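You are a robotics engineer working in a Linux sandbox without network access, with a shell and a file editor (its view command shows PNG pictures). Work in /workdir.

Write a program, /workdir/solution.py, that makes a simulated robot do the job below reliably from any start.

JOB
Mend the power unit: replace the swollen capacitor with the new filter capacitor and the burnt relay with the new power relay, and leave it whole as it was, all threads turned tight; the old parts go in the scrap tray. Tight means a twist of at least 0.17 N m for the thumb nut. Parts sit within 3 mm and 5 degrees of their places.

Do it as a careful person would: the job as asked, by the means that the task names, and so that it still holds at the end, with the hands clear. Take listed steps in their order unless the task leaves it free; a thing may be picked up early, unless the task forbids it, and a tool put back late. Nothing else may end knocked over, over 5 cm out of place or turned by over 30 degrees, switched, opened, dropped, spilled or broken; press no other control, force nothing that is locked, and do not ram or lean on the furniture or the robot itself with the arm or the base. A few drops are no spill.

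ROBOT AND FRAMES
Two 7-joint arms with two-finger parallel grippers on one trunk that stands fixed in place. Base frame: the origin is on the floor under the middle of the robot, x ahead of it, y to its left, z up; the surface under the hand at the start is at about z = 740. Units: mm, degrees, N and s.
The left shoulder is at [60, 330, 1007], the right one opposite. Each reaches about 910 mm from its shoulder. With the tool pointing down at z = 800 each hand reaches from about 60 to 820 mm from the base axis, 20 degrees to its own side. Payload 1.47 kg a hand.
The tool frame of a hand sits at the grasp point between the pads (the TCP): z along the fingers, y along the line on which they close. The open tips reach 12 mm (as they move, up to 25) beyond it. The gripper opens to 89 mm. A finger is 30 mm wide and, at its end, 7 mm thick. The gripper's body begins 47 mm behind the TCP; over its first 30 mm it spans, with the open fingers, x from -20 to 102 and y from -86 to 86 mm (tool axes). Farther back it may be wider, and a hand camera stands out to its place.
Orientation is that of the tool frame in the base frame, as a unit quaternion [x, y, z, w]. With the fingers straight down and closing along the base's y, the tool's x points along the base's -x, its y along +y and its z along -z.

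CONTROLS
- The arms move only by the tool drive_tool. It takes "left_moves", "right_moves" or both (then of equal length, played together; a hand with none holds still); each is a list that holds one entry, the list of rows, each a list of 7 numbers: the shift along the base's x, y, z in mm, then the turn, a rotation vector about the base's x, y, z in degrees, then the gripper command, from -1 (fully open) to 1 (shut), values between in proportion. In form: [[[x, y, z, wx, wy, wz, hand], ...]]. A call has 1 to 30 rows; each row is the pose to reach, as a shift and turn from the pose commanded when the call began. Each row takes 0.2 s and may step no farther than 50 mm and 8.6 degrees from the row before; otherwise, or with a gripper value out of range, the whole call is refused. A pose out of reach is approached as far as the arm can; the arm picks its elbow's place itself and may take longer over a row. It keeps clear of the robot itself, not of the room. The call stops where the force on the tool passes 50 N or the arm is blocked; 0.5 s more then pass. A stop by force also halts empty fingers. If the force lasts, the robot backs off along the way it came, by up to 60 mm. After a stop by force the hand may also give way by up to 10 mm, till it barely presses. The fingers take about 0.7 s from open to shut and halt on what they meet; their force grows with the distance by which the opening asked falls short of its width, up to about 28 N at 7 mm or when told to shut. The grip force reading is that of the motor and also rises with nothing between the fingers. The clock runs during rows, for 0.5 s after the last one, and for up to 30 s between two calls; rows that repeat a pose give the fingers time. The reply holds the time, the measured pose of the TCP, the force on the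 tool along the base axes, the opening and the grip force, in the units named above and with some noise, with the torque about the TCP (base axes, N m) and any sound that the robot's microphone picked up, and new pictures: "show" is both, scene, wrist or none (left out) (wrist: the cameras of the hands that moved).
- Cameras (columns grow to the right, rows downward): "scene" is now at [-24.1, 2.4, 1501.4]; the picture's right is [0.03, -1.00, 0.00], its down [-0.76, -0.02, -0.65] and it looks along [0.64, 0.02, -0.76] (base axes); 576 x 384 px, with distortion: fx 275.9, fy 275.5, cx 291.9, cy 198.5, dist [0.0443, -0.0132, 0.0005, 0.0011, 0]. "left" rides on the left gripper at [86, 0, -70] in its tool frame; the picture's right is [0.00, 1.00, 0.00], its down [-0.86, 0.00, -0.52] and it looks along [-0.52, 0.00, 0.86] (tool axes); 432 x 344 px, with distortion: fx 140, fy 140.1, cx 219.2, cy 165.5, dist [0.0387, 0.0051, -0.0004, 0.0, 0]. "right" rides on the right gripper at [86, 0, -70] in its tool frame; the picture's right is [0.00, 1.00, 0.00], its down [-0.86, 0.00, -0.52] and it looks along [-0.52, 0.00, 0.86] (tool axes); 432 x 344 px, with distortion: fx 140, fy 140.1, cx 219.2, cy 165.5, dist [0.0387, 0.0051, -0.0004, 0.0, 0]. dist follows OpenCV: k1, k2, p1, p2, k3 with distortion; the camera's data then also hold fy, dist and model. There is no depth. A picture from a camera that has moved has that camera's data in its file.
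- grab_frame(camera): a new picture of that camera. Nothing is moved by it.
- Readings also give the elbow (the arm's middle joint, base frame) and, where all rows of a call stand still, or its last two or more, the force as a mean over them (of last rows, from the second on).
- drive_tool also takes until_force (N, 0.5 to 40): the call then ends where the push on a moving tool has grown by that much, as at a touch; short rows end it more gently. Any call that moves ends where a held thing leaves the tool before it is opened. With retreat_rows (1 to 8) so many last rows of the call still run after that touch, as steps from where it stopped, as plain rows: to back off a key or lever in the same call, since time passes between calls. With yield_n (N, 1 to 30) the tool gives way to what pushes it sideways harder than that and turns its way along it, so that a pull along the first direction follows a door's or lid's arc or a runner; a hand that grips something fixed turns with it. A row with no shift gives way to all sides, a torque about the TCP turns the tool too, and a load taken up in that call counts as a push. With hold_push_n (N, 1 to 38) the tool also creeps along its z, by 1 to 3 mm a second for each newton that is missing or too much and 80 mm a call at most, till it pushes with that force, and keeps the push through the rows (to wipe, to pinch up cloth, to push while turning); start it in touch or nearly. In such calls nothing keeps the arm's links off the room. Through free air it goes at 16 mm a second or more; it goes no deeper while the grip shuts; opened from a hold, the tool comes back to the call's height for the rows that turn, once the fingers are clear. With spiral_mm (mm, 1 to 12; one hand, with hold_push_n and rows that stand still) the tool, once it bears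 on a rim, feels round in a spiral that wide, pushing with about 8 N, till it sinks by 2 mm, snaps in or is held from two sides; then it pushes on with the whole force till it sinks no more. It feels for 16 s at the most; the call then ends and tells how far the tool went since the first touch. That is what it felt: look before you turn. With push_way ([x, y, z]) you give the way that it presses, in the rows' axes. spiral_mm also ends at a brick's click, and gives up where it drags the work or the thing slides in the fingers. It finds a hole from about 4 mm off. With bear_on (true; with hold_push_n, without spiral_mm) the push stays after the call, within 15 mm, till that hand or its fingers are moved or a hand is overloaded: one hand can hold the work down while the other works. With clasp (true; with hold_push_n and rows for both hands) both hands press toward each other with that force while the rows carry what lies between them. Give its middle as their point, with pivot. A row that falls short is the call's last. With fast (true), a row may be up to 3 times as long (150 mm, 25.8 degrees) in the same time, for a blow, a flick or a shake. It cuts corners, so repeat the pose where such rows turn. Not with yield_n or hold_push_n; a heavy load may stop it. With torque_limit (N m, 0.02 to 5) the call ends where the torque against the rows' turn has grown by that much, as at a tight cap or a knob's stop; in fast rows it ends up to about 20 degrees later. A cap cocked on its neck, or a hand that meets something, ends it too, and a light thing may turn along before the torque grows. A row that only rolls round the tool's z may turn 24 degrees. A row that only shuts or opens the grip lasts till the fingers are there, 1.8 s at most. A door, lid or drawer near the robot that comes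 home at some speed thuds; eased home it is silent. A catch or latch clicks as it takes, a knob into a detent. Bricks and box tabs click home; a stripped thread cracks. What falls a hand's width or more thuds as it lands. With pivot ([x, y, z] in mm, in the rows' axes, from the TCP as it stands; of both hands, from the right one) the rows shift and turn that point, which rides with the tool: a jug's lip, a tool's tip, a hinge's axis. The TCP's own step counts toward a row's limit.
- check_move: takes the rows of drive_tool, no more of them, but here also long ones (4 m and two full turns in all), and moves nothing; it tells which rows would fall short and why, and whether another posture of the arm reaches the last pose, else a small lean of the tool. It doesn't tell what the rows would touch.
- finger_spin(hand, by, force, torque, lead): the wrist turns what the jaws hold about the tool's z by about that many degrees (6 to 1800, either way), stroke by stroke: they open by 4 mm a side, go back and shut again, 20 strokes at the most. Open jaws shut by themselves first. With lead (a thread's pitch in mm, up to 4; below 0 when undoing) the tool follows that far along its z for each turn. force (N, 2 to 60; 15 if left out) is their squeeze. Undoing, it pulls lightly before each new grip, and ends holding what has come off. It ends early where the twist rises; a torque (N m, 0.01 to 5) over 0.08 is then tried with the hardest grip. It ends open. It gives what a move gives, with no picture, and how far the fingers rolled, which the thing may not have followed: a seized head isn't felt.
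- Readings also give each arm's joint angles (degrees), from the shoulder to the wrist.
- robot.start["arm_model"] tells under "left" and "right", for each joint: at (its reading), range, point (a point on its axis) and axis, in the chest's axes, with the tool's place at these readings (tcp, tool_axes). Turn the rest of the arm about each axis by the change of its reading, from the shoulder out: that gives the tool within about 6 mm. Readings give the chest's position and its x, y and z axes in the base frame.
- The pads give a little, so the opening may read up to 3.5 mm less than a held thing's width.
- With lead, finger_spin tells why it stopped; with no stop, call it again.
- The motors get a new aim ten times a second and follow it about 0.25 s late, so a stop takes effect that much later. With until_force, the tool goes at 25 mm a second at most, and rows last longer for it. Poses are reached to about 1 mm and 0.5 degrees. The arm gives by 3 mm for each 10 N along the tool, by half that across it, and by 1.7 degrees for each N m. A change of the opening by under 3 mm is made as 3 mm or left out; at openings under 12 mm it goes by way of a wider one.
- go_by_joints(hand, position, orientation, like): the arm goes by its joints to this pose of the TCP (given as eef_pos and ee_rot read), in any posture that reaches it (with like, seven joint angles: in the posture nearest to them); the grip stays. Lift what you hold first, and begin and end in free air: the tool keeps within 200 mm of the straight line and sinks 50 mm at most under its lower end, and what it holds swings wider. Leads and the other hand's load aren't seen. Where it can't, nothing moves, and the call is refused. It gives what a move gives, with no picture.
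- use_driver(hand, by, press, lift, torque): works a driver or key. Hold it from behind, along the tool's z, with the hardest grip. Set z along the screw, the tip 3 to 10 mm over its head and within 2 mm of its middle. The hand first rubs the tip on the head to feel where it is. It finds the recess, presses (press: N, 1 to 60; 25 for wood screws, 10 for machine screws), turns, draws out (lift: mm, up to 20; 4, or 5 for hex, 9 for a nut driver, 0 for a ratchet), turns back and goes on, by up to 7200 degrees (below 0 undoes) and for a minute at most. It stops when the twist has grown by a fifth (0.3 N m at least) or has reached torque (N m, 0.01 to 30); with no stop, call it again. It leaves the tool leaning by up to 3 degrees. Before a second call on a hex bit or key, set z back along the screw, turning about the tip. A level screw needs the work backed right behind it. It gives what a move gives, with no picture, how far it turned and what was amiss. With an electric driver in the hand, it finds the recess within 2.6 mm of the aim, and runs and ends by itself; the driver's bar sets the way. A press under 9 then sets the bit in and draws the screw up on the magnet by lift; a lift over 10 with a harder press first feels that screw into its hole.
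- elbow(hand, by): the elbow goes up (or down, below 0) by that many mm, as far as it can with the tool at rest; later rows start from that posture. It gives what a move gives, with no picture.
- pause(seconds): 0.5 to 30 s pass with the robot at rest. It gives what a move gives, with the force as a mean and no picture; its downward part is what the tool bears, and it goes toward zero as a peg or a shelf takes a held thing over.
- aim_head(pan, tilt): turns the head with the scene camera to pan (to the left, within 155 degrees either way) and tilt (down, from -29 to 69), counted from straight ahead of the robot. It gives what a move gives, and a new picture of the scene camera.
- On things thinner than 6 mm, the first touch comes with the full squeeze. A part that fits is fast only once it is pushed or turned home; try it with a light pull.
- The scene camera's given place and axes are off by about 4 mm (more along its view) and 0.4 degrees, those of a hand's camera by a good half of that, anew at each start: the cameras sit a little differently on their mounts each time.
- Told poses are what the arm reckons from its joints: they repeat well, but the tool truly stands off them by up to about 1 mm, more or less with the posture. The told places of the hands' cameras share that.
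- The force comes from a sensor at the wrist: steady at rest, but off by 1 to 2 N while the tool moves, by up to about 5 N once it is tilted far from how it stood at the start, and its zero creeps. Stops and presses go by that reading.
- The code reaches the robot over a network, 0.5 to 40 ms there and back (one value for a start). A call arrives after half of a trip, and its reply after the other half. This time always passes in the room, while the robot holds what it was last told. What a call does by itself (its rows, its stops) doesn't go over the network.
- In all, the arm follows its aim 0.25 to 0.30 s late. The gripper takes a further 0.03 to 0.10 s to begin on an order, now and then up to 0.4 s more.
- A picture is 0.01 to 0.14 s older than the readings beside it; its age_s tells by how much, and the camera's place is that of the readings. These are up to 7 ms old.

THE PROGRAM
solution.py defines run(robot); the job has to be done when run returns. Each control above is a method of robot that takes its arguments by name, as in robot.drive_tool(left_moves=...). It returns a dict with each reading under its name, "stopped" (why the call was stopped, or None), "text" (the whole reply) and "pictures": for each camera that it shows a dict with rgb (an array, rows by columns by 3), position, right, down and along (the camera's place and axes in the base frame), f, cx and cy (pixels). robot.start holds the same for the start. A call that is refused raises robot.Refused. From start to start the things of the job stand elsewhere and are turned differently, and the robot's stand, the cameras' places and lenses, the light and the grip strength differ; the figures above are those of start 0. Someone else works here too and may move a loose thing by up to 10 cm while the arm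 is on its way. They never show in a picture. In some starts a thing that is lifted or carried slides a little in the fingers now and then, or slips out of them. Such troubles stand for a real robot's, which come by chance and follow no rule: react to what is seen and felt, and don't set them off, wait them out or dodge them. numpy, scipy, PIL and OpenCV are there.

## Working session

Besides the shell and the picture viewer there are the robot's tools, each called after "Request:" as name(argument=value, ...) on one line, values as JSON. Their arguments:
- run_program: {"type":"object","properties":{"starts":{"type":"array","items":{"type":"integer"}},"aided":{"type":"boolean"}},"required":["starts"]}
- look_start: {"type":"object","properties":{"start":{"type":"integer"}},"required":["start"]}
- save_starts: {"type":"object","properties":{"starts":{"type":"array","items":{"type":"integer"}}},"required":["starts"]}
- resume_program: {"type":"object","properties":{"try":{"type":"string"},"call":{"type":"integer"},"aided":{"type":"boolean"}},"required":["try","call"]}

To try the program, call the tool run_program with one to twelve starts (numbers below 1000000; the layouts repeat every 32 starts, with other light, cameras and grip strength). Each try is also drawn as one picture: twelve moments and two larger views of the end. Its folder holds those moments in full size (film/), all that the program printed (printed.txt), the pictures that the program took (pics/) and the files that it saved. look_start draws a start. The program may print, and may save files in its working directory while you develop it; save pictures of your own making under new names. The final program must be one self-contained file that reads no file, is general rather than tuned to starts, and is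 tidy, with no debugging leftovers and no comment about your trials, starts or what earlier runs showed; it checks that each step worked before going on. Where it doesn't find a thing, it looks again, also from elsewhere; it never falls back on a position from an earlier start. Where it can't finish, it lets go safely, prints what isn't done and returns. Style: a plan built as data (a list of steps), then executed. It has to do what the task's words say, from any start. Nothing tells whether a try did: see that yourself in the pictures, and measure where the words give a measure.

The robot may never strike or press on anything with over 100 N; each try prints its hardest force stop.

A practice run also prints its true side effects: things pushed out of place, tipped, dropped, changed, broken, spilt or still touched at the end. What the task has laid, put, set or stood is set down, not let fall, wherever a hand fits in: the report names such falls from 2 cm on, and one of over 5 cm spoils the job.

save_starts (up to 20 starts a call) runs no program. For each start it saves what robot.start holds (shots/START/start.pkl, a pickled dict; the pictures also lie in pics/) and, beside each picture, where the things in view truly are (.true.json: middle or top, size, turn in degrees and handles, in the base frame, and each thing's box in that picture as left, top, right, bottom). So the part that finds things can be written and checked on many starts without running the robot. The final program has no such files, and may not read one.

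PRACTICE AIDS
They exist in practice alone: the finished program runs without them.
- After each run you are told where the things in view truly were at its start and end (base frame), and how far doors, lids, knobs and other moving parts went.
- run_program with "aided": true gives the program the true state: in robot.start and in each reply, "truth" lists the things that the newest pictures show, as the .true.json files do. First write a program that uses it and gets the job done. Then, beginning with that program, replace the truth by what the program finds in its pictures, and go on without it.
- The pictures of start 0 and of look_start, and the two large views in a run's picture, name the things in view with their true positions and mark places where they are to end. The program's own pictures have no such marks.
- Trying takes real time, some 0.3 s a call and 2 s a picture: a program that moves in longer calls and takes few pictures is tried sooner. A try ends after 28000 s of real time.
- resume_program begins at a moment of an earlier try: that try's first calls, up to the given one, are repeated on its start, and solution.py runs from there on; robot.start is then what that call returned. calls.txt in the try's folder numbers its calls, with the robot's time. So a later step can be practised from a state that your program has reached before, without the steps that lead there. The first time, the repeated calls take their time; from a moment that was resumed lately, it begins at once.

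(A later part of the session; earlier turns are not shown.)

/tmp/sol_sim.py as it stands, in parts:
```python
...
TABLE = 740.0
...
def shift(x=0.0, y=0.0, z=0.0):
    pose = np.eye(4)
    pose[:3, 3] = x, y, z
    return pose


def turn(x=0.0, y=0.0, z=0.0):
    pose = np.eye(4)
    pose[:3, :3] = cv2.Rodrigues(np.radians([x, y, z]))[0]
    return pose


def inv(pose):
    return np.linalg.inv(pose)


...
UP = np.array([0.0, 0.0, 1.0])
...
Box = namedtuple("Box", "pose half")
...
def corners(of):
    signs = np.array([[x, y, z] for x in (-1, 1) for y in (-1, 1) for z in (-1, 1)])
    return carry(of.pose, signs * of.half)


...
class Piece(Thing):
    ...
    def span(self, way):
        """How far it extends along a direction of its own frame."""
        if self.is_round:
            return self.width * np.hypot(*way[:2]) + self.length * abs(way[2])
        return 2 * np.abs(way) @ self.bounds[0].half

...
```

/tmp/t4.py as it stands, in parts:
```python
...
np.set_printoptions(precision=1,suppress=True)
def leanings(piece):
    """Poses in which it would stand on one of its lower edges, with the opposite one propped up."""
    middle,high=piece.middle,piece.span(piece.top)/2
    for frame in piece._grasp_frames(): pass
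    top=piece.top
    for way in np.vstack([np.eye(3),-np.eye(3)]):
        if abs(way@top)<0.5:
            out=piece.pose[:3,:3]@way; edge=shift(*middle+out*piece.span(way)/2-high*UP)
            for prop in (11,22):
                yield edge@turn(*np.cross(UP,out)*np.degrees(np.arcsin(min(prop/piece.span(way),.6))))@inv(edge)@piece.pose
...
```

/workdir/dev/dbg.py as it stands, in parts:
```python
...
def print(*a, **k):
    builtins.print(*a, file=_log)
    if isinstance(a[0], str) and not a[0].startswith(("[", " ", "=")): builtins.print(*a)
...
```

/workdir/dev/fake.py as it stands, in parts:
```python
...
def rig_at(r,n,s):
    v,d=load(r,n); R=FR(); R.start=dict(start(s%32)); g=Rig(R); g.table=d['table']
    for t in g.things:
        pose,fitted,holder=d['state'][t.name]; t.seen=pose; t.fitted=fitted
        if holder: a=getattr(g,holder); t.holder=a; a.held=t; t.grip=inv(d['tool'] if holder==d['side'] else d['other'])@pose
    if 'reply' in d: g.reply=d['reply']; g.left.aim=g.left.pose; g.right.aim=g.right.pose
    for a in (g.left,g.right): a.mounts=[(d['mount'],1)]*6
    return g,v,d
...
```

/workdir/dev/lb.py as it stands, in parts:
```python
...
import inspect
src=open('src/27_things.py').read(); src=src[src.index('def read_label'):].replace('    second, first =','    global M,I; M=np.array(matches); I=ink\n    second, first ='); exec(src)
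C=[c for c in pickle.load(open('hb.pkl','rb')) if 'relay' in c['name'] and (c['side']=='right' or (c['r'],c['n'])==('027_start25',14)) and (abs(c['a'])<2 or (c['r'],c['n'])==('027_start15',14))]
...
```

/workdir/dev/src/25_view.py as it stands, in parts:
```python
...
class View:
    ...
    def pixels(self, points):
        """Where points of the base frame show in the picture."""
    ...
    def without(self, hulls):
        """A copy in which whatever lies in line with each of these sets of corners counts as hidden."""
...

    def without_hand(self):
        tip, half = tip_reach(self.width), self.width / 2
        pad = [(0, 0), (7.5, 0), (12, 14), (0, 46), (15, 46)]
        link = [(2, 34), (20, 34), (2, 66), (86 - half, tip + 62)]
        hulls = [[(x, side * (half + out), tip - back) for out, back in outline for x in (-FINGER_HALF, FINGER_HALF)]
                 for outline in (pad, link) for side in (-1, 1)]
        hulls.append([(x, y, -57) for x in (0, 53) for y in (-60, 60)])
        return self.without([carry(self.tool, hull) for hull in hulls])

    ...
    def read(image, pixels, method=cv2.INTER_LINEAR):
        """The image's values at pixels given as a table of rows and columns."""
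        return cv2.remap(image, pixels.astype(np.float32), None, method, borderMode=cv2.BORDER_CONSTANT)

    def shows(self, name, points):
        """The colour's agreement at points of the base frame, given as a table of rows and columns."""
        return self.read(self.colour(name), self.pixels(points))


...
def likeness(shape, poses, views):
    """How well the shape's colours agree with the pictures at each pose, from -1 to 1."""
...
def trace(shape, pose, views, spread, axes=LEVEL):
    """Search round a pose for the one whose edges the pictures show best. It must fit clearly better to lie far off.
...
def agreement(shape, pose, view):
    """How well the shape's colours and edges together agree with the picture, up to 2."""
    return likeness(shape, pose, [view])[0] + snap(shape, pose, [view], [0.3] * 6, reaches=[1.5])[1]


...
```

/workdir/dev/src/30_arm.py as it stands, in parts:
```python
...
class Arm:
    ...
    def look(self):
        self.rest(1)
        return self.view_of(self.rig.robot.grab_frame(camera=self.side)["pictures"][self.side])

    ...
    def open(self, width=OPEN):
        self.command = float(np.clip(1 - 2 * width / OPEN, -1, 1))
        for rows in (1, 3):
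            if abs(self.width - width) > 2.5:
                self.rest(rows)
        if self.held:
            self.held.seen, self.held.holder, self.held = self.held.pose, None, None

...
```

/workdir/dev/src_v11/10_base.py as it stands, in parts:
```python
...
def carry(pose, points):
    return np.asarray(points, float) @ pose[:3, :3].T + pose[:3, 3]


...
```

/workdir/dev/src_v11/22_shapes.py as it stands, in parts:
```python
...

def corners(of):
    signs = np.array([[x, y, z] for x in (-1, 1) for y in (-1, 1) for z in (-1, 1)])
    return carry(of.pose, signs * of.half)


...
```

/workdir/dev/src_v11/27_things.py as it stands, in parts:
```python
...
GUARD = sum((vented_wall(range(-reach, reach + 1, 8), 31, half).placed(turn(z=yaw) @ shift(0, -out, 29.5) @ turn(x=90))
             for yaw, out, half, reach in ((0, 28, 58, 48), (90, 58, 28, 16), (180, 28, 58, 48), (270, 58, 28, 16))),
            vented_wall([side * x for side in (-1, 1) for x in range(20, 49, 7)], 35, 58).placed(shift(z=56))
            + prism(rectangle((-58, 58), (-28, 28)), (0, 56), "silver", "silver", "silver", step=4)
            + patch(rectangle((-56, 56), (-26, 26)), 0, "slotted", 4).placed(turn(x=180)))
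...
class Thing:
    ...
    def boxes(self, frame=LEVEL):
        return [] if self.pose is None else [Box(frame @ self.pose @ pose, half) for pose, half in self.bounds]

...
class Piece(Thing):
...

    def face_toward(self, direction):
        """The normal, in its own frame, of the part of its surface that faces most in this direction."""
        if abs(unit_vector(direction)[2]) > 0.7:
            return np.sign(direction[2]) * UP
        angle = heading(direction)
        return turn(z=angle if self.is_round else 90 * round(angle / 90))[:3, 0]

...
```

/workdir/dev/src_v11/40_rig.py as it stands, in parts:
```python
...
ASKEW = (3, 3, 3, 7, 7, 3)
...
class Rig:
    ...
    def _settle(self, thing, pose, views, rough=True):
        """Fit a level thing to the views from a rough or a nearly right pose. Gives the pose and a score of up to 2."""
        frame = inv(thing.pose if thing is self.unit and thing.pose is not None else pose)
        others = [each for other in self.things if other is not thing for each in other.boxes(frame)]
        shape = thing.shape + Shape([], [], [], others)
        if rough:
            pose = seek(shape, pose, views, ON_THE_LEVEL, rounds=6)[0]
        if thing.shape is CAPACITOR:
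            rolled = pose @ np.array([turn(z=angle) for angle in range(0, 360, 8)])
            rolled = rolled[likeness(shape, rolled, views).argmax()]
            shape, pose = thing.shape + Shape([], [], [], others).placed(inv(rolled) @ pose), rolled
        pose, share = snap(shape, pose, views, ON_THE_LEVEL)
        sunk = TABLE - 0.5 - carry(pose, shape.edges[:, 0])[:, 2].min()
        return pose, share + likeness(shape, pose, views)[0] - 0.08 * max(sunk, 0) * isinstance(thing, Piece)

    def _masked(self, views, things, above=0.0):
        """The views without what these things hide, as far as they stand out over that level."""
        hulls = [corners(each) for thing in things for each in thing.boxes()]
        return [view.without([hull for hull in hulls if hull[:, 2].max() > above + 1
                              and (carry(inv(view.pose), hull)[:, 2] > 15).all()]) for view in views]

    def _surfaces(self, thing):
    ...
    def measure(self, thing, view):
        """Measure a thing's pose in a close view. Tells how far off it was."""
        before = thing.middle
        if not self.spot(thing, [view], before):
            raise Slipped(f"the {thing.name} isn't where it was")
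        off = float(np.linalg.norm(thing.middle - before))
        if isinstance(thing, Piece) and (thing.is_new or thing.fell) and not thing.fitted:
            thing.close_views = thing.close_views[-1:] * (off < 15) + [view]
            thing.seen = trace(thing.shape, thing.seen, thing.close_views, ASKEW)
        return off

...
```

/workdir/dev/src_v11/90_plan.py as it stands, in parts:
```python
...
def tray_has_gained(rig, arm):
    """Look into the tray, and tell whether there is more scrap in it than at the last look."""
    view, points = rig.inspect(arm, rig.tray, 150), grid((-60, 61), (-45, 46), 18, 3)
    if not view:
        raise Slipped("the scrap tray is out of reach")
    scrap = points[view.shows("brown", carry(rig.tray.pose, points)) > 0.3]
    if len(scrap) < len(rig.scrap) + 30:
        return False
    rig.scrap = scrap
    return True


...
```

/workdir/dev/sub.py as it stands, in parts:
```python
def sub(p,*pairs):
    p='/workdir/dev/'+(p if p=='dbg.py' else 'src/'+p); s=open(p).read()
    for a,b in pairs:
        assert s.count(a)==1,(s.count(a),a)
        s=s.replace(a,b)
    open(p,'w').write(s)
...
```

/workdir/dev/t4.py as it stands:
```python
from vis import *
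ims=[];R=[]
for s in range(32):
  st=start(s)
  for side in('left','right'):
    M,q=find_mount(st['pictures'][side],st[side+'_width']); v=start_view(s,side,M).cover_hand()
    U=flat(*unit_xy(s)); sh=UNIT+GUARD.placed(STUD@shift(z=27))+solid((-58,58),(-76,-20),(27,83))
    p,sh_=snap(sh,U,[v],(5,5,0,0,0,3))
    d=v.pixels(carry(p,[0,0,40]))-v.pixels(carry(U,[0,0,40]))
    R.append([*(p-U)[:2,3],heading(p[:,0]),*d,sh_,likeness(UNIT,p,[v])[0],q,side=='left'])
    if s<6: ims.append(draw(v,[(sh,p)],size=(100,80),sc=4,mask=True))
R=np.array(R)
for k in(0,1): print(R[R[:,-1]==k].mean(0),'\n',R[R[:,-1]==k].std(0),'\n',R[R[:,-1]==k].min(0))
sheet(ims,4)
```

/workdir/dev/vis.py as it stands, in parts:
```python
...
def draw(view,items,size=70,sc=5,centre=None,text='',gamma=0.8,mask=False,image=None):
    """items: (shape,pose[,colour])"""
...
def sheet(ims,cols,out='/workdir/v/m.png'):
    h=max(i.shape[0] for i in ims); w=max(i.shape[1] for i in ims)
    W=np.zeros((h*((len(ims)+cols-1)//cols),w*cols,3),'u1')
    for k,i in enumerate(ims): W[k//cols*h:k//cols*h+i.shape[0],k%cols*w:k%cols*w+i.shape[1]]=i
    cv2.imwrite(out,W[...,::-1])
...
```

View /workdir/v/m.png

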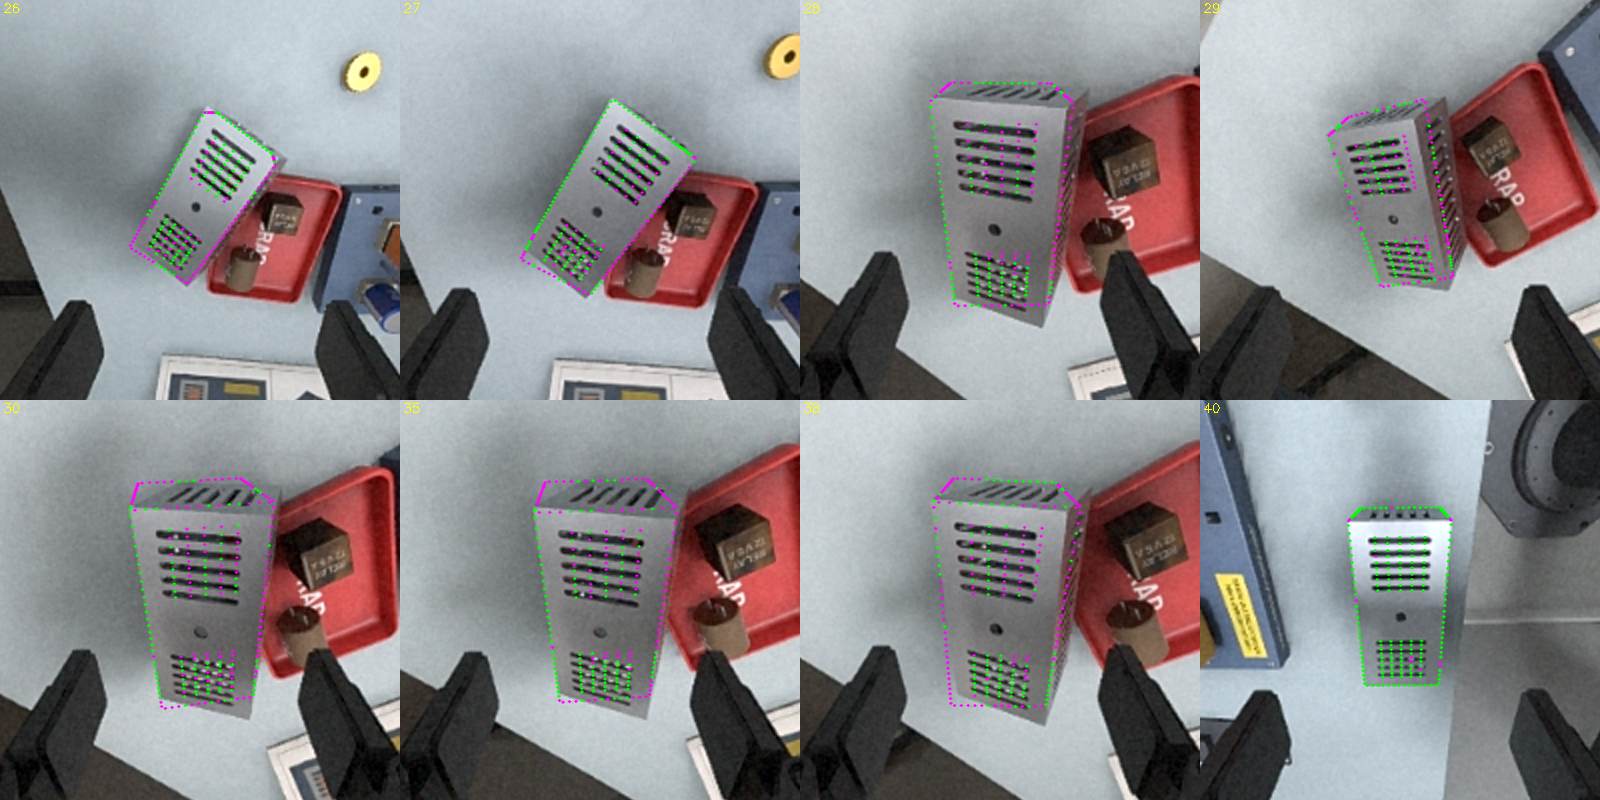

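```bash
cd /workdir/dev; python3 - <<'EOF'
s=open('/tmp/t4.py').read()
i=s.index('def leanings'); j=s.index('ims=[]')
s=s[:i]+'''def leanings(piece):
    top=shift(*piece.middle+UP*piece.span(piece.top)/2)
    for bearing,tilt in itertools.product(range(0,360,45),(12,24)):
        pose=top@turn(*tilt*turn(z=bearing)[:3,0])@inv(top)@piece.pose
        sunk=TABLE-corners(Box(pose@piece.bounds[0].pose,piece.bounds[0].half))[:,2].min()
        way=v.eye-top[:3,3]
        yield shift(*way/way[2]*sunk)@pose
'''+s[j:]
open('/tmp/t4.py','w').write(s)
EOF
python3 /tmp/t4.py
```

```text
26 [1.16, 1.29, 0.97, 1.04, 0.77, 0.9, 0.67, 0.9, 0.7, 0.93, 0.69, 1.01, 0.9, 1.05, 0.8, 1.3, 1.33] 16 [ 548.1 -131.2  778.1] tilt 23 1.0s
27 [1.06, 1.21, 0.79, 0.97, 0.68, 0.76, 0.51, 0.78, 0.47, 0.85, 0.7, 1.05, 0.69, 1.16, 0.84, 1.28, 1.25] 15 [ 549.4 -133.3  774.1] tilt 20 1.0s
28 [0.94, 0.78, 0.53, 0.53, 0.3, 0.54, 0.43, 0.68, 0.44, 0.69, 0.45, 0.7, 0.42, 0.55, 0.31, 1.05, 1.14] 16 [ 547.5 -130.8  778.3] tilt 23 1.1s
29 [0.88, 0.82, 0.63, 0.69, 0.51, 0.64, 0.51, 0.76, 0.7, 0.8, 0.59, 0.85, 0.5, 0.7, 0.44, 1.08, 1.07] 15 [ 548.7 -133.3  777. ] tilt 24 1.2s
30 [0.88, 0.82, 0.53, 0.67, 0.28, 0.56, 0.34, 0.82, 0.53, 0.79, 0.4, 0.7, 0.47, 0.7, 0.42, 1.27, 1.12] 15 [ 548.4 -133.7  776.2] tilt 23 1.1s
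35 [0.97, 0.89, 0.57, 0.62, 0.25, 0.39, 0.3, 0.74, 0.52, 0.68, 0.38, 0.65, 0.4, 0.65, 0.43, 1.09, 0.9] 15 [ 546.1 -142.3  775.2] tilt 17 1.1s
38 [0.9, 0.9, 0.58, 0.63, 0.36, 0.6, 0.45, 0.8, 0.58, 0.67, 0.54, 0.65, 0.44, 1.1, 0.38, 1.15, 1.24] 16 [ 545.2 -143.5  777.2] tilt 24 1.2s
40 [1.49, 0.98, 0.7, 1.04, 0.58, 1.13, 0.77, 0.84, 0.68, 0.95, 0.62, 1.07, 0.69, 1.16, 0.94, 0.96, 0.6] 0 [445.3 109.7 768.1] tilt 0 1.1s
```

View /workdir/v/m.png

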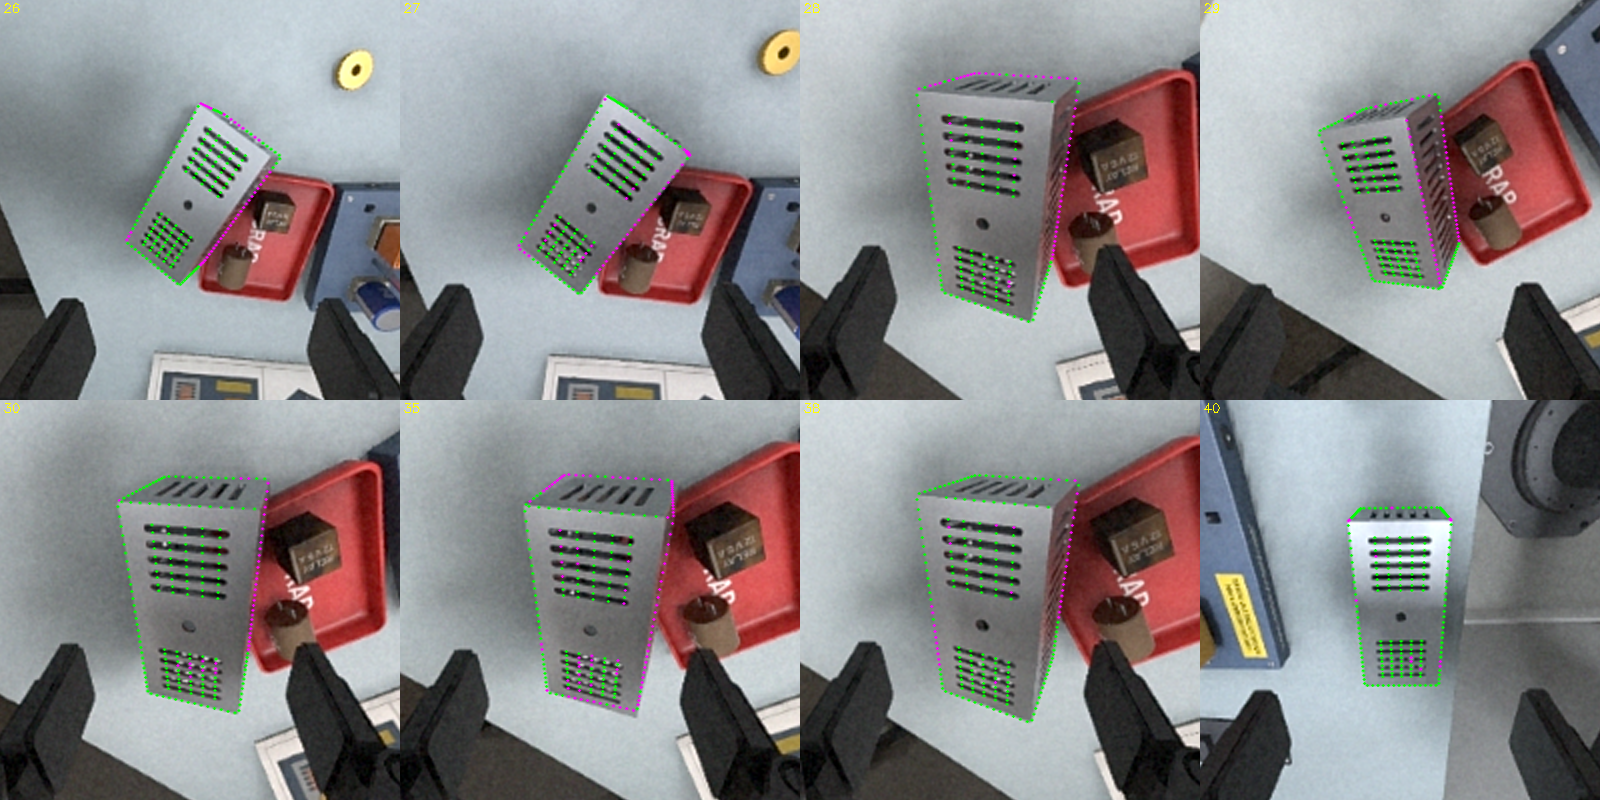

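```bash
cd /workdir/dev; cat > /tmp/e.py <<'EOF'
from sub import *
sub('22_shapes.py',
('''def corners(of):
    signs = np.array([[x, y, z] for x in (-1, 1) for y in (-1, 1) for z in (-1, 1)])
    return carry(of.pose, signs * of.half)
''','''def corners(of, count=2):
    """The corners of a box, or a lattice in it with so many points along each edge."""
    return carry(of.pose, np.array(list(itertools.product(np.linspace(-1, 1, count), repeat=3))) * of.half)
'''))
sub('25_view.py',
('''    def without_hand(self):
''','''    def without_boxes(self, boxes):
        """A copy without these boxes, which may reach to behind the camera."""
        hulls = []
        for points in (corners(each, 2 + int(each.half.max() / 15)) for each in boxes):
            local = carry(inv(self.pose), points)
            hulls.append(points[np.abs(local[:, :2]).max(1) < 3 * (local[:, 2] - 5)])
        return self.without(filter(len, hulls))

    def without_hand(self):
'''))
sub('40_rig.py',
('''        hulls = [corners(each) for thing in things for each in thing.boxes()]
        return [view.without([hull for hull in hulls if hull[:, 2].max() > above + 1
                              and (carry(inv(view.pose), hull)[:, 2] > 15).all()]) for view in views]
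''','''        boxes = [each for thing in things for each in thing.boxes() if corners(each)[:, 2].max() > above + 1]
        return [view.without_boxes(boxes) for view in views]
'''),
('''        return pose, share + likeness(shape, pose, views)[0] - 0.08 * max(sunk, 0) * isinstance(thing, Piece)
''','''        colours = min(likeness(shape, pose, views)[0], 3 * share)
        return pose, share + colours - 0.08 * max(sunk, 0) * isinstance(thing, Piece)
'''),
('''            thing.seen = trace(thing.shape, thing.seen, thing.close_views, ASKEW)
''','''            guesses = [thing.seen, *thing.leanings(view.eye)] if thing.shape is GUARD else [thing.seen]
            fits = [trace(thing.shape, pose, thing.close_views, ASKEW) for pose in guesses]
            thing.seen = max(fits, key=lambda pose: agreement(thing.shape, pose, view) + 0.05 * (pose is fits[0]))
'''))
sub('27_things.py',
('''    def face_toward(self, direction):
''','''    def leanings(self, eye):
        """Poses in which it leans on something, with its top in line with where it seems to be."""
        top, (middle, half) = shift(*self.middle + UP * self.span(self.top) / 2), self.bounds[0]
        for bearing, tilt in itertools.product(range(0, 360, 45), (12, 24)):
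            pose, sight = top @ turn(*tilt * turn(z=bearing)[:3, 0]) @ inv(top) @ self.pose, eye - top[:3, 3]
            yield shift(*sight / sight[2] * (TABLE - corners(Box(pose @ middle, half))[:, 2].min())) @ pose

    def face_toward(self, direction):
'''))
sub('90_plan.py',
('''    scrap = points[view.shows("brown", carry(rig.tray.pose, points)) > 0.3]
    if len(scrap) < len(rig.scrap) + 30:
''','''    pixels = view.pixels(carry(rig.tray.pose, points))
    red, green, _ = np.moveaxis(view.read(view.rgb, pixels), -1, 0)
    dull = (red < np.minimum(1.45 * green + 0.02, 0.8)) & (view.read(view.clear, pixels) > 0.5)
    scrap = points[cv2.morphologyEx(dull.astype(np.uint8), cv2.MORPH_OPEN, np.ones((3, 3))) > 0]
    if len(scrap) < len(rig.scrap) + 40:
'''),
('''    """Look into the tray, and tell whether there is more scrap in it than at the last look."""
''','''    """Look into the tray, and tell whether it holds more scrap, which is neither red nor white, than before."""
'''))
EOF
PYTHONPATH=. python3 /tmp/e.py; grep -n "def box" -A8 src/22_shapes.py; grep -n "^import\|^from" src/10_base.py
cat > /tmp/t5.py <<'EOF'
import sys,re,time; sys.path.insert(0,'/workdir/dev')
from fake import *
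ims=[]
for r,n in (('059_start389',17),('059_start389',16),('059_start403',16),('059_start403',17),('059_start412',39),('059_start394',19)):
    g,v,d=rig_at(r,n,int(r[-3:])); t=time.time(); m=g._masked([v],[x for x in g.things if x.name!='thumb nut'],TABLE)[0]; print(time.time()-t)
    ims.append(draw(m,[],(432,344),1.0,centre=(216,172),mask=True))
sheet(ims,3)
EOF
python3 /tmp/t5.py
```

```text
12:import copy
13:import itertools
14:from collections import namedtuple
16:import cv2
17:import numpy as np
18:from scipy.spatial.distance import cdist
19:from scipy.spatial.transform import Rotation as Rot
0.005208492279052734
0.00477290153503418
0.004546403884887695
0.003560304641723633
0.004618167877197266
0.004686117172241211
```

View /workdir/v/m.png

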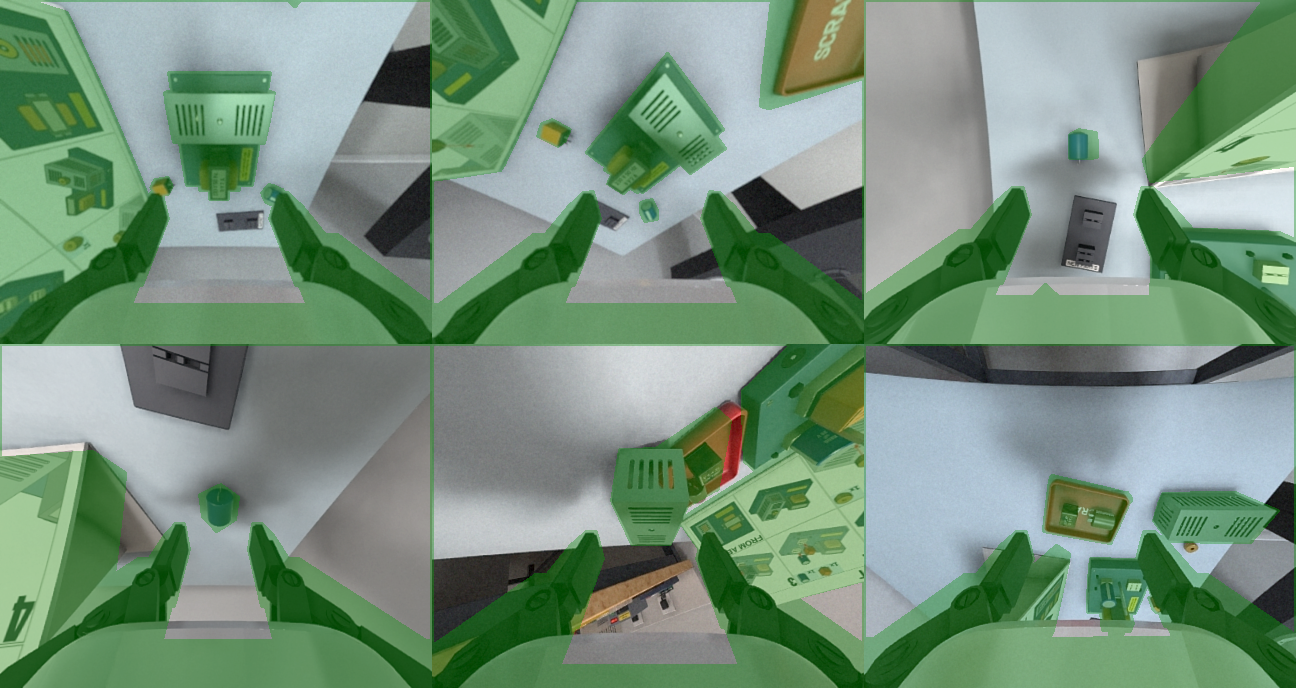

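```bash
cd /workdir; wc -l dev/src/*.py; cat dev/build.sh; cat dev/simall.sh
```

```text
   122 dev/src/10_base.py
   120 dev/src/20_chain.py
   115 dev/src/22_shapes.py
   307 dev/src/25_view.py
   284 dev/src/27_things.py
   342 dev/src/30_arm.py
   275 dev/src/40_rig.py
   443 dev/src/50_skills.py
   176 dev/src/90_plan.py
  2184 total
#!/bin/bash
cd /workdir; cat dev/src/*.py "$@" > solution.py; python3 -c "import ast;ast.parse(open('solution.py').read())"
#!/bin/bash
# usage: simall.sh "listA" "listB" [chance seed]
cd /workdir; timeout 570 python3 dev/sim.py "$1" $3 $4 > /tmp/s1.txt 2>&1 & timeout 570 python3 dev/sim.py "$2" $3 $4 > /tmp/s2.txt 2>&1; wait
cat /tmp/s1.txt /tmp/s2.txt | grep -v "is mended" | uniq | sed "s/('find the unit, the tra', 'left', 'room', 'travel'): -\?[0-9]//; s/  */ /g" | grep -v "HITS {}" | tr '\n' ' ' | sed 's/--- /\n/g' | cut -c1-${W:-420}
```

```bash
cd /workdir; cat dev/sim.py
```

```text
"""Offline kinematic sim: vision = truth, contacts stubbed. usage: sim.py starts [drop chance] [seed] [v]"""
import os; os.environ["OMP_NUM_THREADS"]=os.environ["OPENBLAS_NUM_THREADS"]="1"
import sys, glob, pickle, json, time, traceback
exec(compile("".join(open(f).read() for f in sorted(glob.glob('/workdir/dev/src/*.py'))), "sol", "exec"))
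open('/tmp/sol_sim.py','w').write("".join(open(f).read() for f in sorted(glob.glob('/workdir/dev/src/*.py'))))
np.set_printoptions(precision=0, suppress=True, linewidth=200)
LAY=pickle.load(open('/workdir/dev/layouts.pkl','rb'))
V=False
class Dummy:
    def __init__(s,sim,tool): s.sim,s.tool=sim,tool
    def shows(s,name,pts):
        pts=np.array(pts,float); pts[...,2]=TABLE+3
        return np.where(distance_to(s.sim.holder,pts)>3,1.0,-1.0)
class Sim:
    class Refused(Exception): pass
    def __init__(s,n,chance,seed):
        s.start=pickle.load(open(f'/workdir/shots/{n}/start.pkl','rb')); s.n=n; s.chance=chance; s.rnd=np.random.default_rng([n,seed])
        s.ch={a:Chain(s.start,a) for a in("left","right")}; s.q={a:np.array(s.start[a+"_joint angles"]) for a in s.ch}; s.w={a:88.7 for a in s.ch}
        s.t=0; s.calls=0; s.events=[]; s.hits={}; s.carry=[]; s.where=""
        T={t['name']:t for f in glob.glob(f'/workdir/shots/{n}/pics/*.true.json') for t in json.load(open(f))['things']}
        h=T.get('spares holder'); s.holder=[box(flat(*h['centre'][:2],yaw=h['yaw']),(-36,36),(-62,62),(0,5))] if h else []
        if n==25: LAY[n,'poster']=flat(832,-30,yaw=6)
        if n==10: LAY[n,'poster']=flat(850,60)
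        for k,nm,z,h in (('cap','filter capacitor',755,14),('relay','power relay',753,11)):
            t=T[nm]; yaw=t['yaw']
            if k=='cap' and abs(wrap(heading(-LAY[n,k][:3,2])-yaw))>40: yaw=heading(-LAY[n,k][:3,2])
            LAY[n,k]=flat(*t['centre'][:2],z,yaw)@turn(y=-90)@shift(z=-h)
        u=T['power unit']['centre'] if 'power unit' in T else LAY[n,'unit'][:3,3]; tr=T.get('scrap tray')
        s.world={"power unit":flat(*u[:2]),"scrap tray":flat(*tr['centre'][:2],yaw=tr['yaw']) if tr else LAY[n,'tray'],"poster":LAY[n,'poster'],"filter capacitor":LAY[n,'cap'],"power relay":LAY[n,'relay']}
        s.intray=set(); s.counted=set(); s.lost=set()
        for a in s.ch:
            p=shift(*s.start[a+"_eef_pos"]); p[:3,:3]=Rot.from_quat(s.start[a+"_ee_rot"]).as_matrix()
            s.q[a]=s.ch[a].follow(s.q[a],[p]*3)[0,-1]
    def reply(s,stopped=None):
        r=dict(stopped=stopped,time_s=s.t); s.calls+=1
        for a in s.ch:
            p=s.ch[a].forward(s.q[a])[0][0]
            r.update({a+"_eef_pos":p[:3,3],a+"_ee_rot":Rot.from_matrix(p[:3,:3]).as_quat(),a+"_joint angles":s.q[a],a+"_width":s.w[a],a+"_force":np.zeros(3),a+"_ft_torque":np.zeros(3),a+"_gripper_force":0})
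        return r
    def true(s,t): return t.pose if t.holder or t.fitted else s.world.get(t.name)
    def passed(s,a,path):
        arm=getattr(s.rig,a); g=s.rig
        if not g.table: return
        hand=arm.balls(); m,r=arm.chain.balls(path,hand)
        B={"table":[box(LEVEL,*g.table,(600,TABLE))],"room":g.room()[1:],"holder":s.holder}
        for t in g.things:
            p=s.true(t)
            if p is not None and not t.holder and t.name not in s.intray|s.lost: B[t.name]=[Box(p@b,h) for b,h in t.bounds]
        fr=sys._getframe(); names=[]
        while fr: names.append(fr.f_code.co_name); fr=fr.f_back
        if "travel" in names or "withdraw" in names:
            for k,b in B.items():
                gap=(distance_to(b,m)-r).min()
                if gap<1: key=(s.where,a,k,"travel" if "travel" in names else "withdraw"); s.hits[key]=min(s.hits.get(key,9),round(gap))
        if arm.held and len(path)>1:
            tools=arm.chain.forward(path)[0]; mid=(tools@arm.held.grip@arm.held.bounds[0].pose)[:,:3,3]
            d=np.linalg.norm(np.diff(mid,axis=0),axis=1)
            s.carry+=[(arm.held.name,x,p[2]-TABLE,g.inland(p)) for x,p in zip(d,mid[1:])]
            if "travel" in names and s.rnd.random()<s.chance*d.sum()/300 and not s.dropped.get(a):
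                s.drop(a,arm.held,mid[s.rnd.choice(len(d),p=d/d.sum())+1])
    dropped={}
    def drop(s,a,piece,mid):
        g=s.rig; high=max(mid[2]-TABLE-piece.width/2,3); s.w[a]=0
        others=[Box(s.true(t)@b,h) for t in g.things if t is not piece and not t.holder and s.true(t) is not None and t.name not in s.intray|s.lost for b,h in t.bounds]
        way=turn(z=s.rnd.uniform(0,360))[:3,0]*high*(0.3 if piece.name=="guard" else 0.9)*s.rnd.exponential()
        rest=piece.rests[s.rnd.choice(len(piece.rests),p=[.15,.2,.65] if piece.pins else [.45,.35,.2] if piece.is_round else [.7,.05,.15,.1])]
        if piece.pins and abs(rest[2,2])<.5: rest=rest@turn(z=s.rnd.uniform(0,360) if piece.is_round else 90*s.rnd.integers(4))
        pose=turn(z=s.rnd.uniform(0,360))@rest; pose=shift(*-carry(pose,piece.bounds[0].pose[:3,3])[:2])@pose
        pts=np.array(list(itertools.product(*[np.linspace(-h,h,5) for h in piece.bounds[0].half])))
        if piece.is_round: pts[:,:2]*=np.minimum(1,piece.width/2/np.maximum(np.linalg.norm(pts[:,:2],axis=1,keepdims=True),1e-6))
        pts=carry(pose@piece.bounds[0].pose,pts)
        def free(xy): return distance_to(others,pts+(*xy,TABLE)).min()>0
        xy=mid[:2].copy()
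        while not free(xy): xy+=unit_vector(xy-g.unit.middle[:2]+s.rnd.normal(size=2))*2
        for _ in range(int(np.linalg.norm(way)/2)):
            if free(xy+2*unit_vector(way[:2])): xy+=2*unit_vector(way[:2])
        s.world[piece.name]=shift(*xy,TABLE)@pose
        if g.inland(xy)<0: s.lost.add(piece.name)
        s.events.append(f"DROP {piece.name} h{high:.0f} -> rel {xy-g.unit.middle[:2]} up {rest[2,:3]}"+" FLOOR"*(piece.name in s.lost))
        if V: print("   ",s.events[-1])
    def drive_tool(s,left_moves=None,right_moves=None,**o):
        a="left" if left_moves else "right"; rows=np.array((left_moves or right_moves)[0]); arm=getattr(s.rig,a); aim=arm.aim; poses=[]
        st=np.diff(np.vstack([np.zeros(7),rows]),axis=0)
        assert len(rows)<=30 and np.linalg.norm(st[:,:3],axis=1).max()<50, "row too long"
        for r in rows:
            p=turn(*r[3:6])@aim; p[:3,3]=aim[:3,3]+r[:3]; poses.append(p)
        for p,q in zip([aim]+poses,poses): assert np.linalg.norm(rotvec(q@inv(p)))<8.6,"turn too long"
        path=s.ch[a].follow(s.q[a],[x for p,q in zip([aim]+poses,poses) for x in poses_between(p,q,12,4)])[0]; s.t+=0.2*len(rows)+0.5
        if s.ch[a].play(path).min()<=0:
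            s.events.append(f"REACH {s.where} {a}"); return s.reply("out of reach")
        s.passed(a,np.vstack([s.q[a],path])); s.q[a]=path[-1]; w=(1-rows[-1,6])*OPEN/2
        if w<1:
            if s.w[a]>1 or not arm.held:
                tip=carry(poses[-1],(0,0,12)); w=0
                for t in s.rig.pieces.values():
                    p=s.true(t)
                    if p is not None and t.name not in s.intray|s.lost and (t is arm.held or (not arm.held and distance_to([Box(p@t.bounds[0].pose,t.bounds[0].half)],tip)<16 and not(t.fitted and t.name=="guard" and s.rig.pieces["thumb nut"].fitted) and not (t.pins and t.fitted and s.rig.pieces["guard"].fitted))): w=t.width
            else: w=0
        s.w[a]=w
        return s.reply()
    def go_by_joints(s,hand,position,orientation,like):
        p=shift(*position); p[:3,:3]=Rot.from_quat(orientation).as_matrix()
        q=s.ch[hand].follow(np.array(like),[p]*3)[0,-1]
        if s.ch[hand].play(q)<=0: raise s.Refused()
        s.t+=1+np.abs(q-s.q[hand]).max()/40; s.passed(hand,np.linspace(s.q[hand],q,6)); s.q[hand]=q; return s.reply()
    def finger_spin(s,hand,**o): s.t+=60; return s.reply("come off twist")
def _look(a): a.rig.robot.t+=1; a.rig.robot.calls+=2; a.rig.robot.looks+=1; return Dummy(a.rig.robot,a.pose)
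Arm.look=_look
def _spot(g,t,views,near=None):
    s=g.robot
    if t.pose is not None: t.recalled=t.pose
    t.seen=None if t.name in s.intray|s.lost else s.world.get(t.name)
    return t.seen is not None
Rig.held_pose=lambda g,p,*v:p.pose; Rig.regrip=lambda *a:None; Rig.spot=_spot; trace=lambda shape,pose,*a,**k:pose; Rig.refine_by_sockets=lambda g,v:None
def read_key(g,part,views):
    if len(views)==1 and (not part.is_round or g.robot.rnd.random()<.6): return False
    part.grip=part.grip@turn(z=g.robot.rnd.uniform(0,360) if part.is_round else 90*g.robot.rnd.integers(4)); return True
_open=Arm.open
def _open2(a,*x):
    p=a.held; _open(a,*x); s=a.rig.robot
    if p:
        s.world[p.name]=p.seen
        if p.pins and not p.is_new and distance_to([box(s.world["scrap tray"],(-65,65),(-50,50),(0,60))],p.middle)<0: s.intray.add(p.name)
Arm.open=_open2
def _feel(a,goal,force=4,step=5):
    n=sys._getframe(1).f_code.co_name; left={"set_down":16,"drag_clear":10}.get(n,0)
    a._check(a.move(raised(goal,left),step=step)); return left
Arm.feel=_feel
_dc=drag_clear
def drag_clear(g,piece):
    s=g.robot; s.events.append("drag "+piece.name); mv=Arm.move
    if V: print("   drag from",piece.middle-g.unit.middle)
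    def mv2(a,*goals,**o):
        if "hold_push_n" in o: s.world[piece.name]=shift(*(goals[-1]-a.aim)[:2,3]*.8)@s.world[piece.name]
        return mv(a,*goals,**o)
    Arm.move=mv2
    try: _dc(g,piece)
    finally: Arm.move=mv
def tray_has_gained(g,arm):
    s=g.robot
    if not g.inspect(arm,g.tray,150): raise Slipped("the scrap tray is out of reach")
    new=s.intray-s.counted; s.counted|=new
    for n in new: g.scrap=np.vstack([g.scrap,carry(inv(g.tray.pose),s.world[n][:3,3])+grid((-14,15),(-14,15),0,3).reshape(-1,3)])
    return bool(new)
def plug(g,part):
    se=Seating(g,part); a=part.holder
    w=20 if part.is_round else 7
    for o in((0,0,-w),(0,0,w),(0,0,0)): a.go(se.tool(8,o))
    a.go(se.tool(0)); se.let_go()
def cover(g,guard):
    se=Seating(g,guard); guard.holder.go(se.tool(0)); se.let_go()
def thread_on_stud(se,step): se.arm.go(se.tool(5))
def tighten(arm,nut): arm.open(nut.width+16)
_la=lay_aside
def lay_aside(g,arm,*a,**k):
    p=arm.held; _la(g,arm,*a,**k)
    if V or not k: g.robot.events.append(f"laid {p.name[:9]}:{p.purpose} {p.middle[:2]-g.unit.middle[:2]}")
_op=offer
def offer(g,part,*a,**k):
    t=g.left.aim; _op(g,part,*a,**k)
    if t is not g.left.aim: g.robot.events.append(f"offer{'' if not k else '2'} {part.middle-g.on_table(0,0)}")
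_co=carry_out
def carry_out(g,step):
    s=g.robot; s.where=step.what[:22]; t=time.process_time()
    try: _co(g,step)
    finally:
        if V: print("==",step.what,s.calls,"%.0fs cpu %.1f"%(s.t,time.process_time()-t))
_init=Rig.__init__
def _init2(g,robot): robot.rig=g; _init(g,robot)
Rig.__init__=_init2
_rt=Arm._route
def _rt2(a,*x):
    r=_rt(a,*x)
    if r and a.held: a.rig.robot.events.append(f"HIGHROUTE {a.rig.robot.where} {a.side}")
    return r
Arm._route=_rt2
def one(n,chance=0,seed=0):
    s=Sim(n,chance,seed); s.looks=0; t=time.process_time()
    print(f"--- start {n} seed {seed}")
    try: run(s)
    except Exception: print(traceback.format_exc()[-900:])
    C=np.array([c[1:] for c in s.carry]+[(.1,50,100)]); risk=C[:,0]@np.exp(-C[:,2]/np.maximum(C[:,1]-12,3)/1.0)/300 if len(C) else 0
    print(f"   calls {s.calls} looks {s.looks} t {s.t:.0f} cpu {time.process_time()-t:.0f} carried {C[:,0].sum():.0f} mean h {C[:,0]@C[:,1]/C[:,0].sum():.0f} max h {C[:,1].max():.0f} least inland {C[:,2].min():.0f} risk {risk:.2f}")
    print("  ","; ".join(s.events)); 
    if s.hits: print("   HITS",s.hits)
    return s
if __name__=="__main__":
    V="v" in sys.argv; args=[a for a in sys.argv[1:] if a!="v"]
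    for n in eval(args[0]): one(n,*(eval(a) for a in args[1:])); sys.stdout.flush()
```

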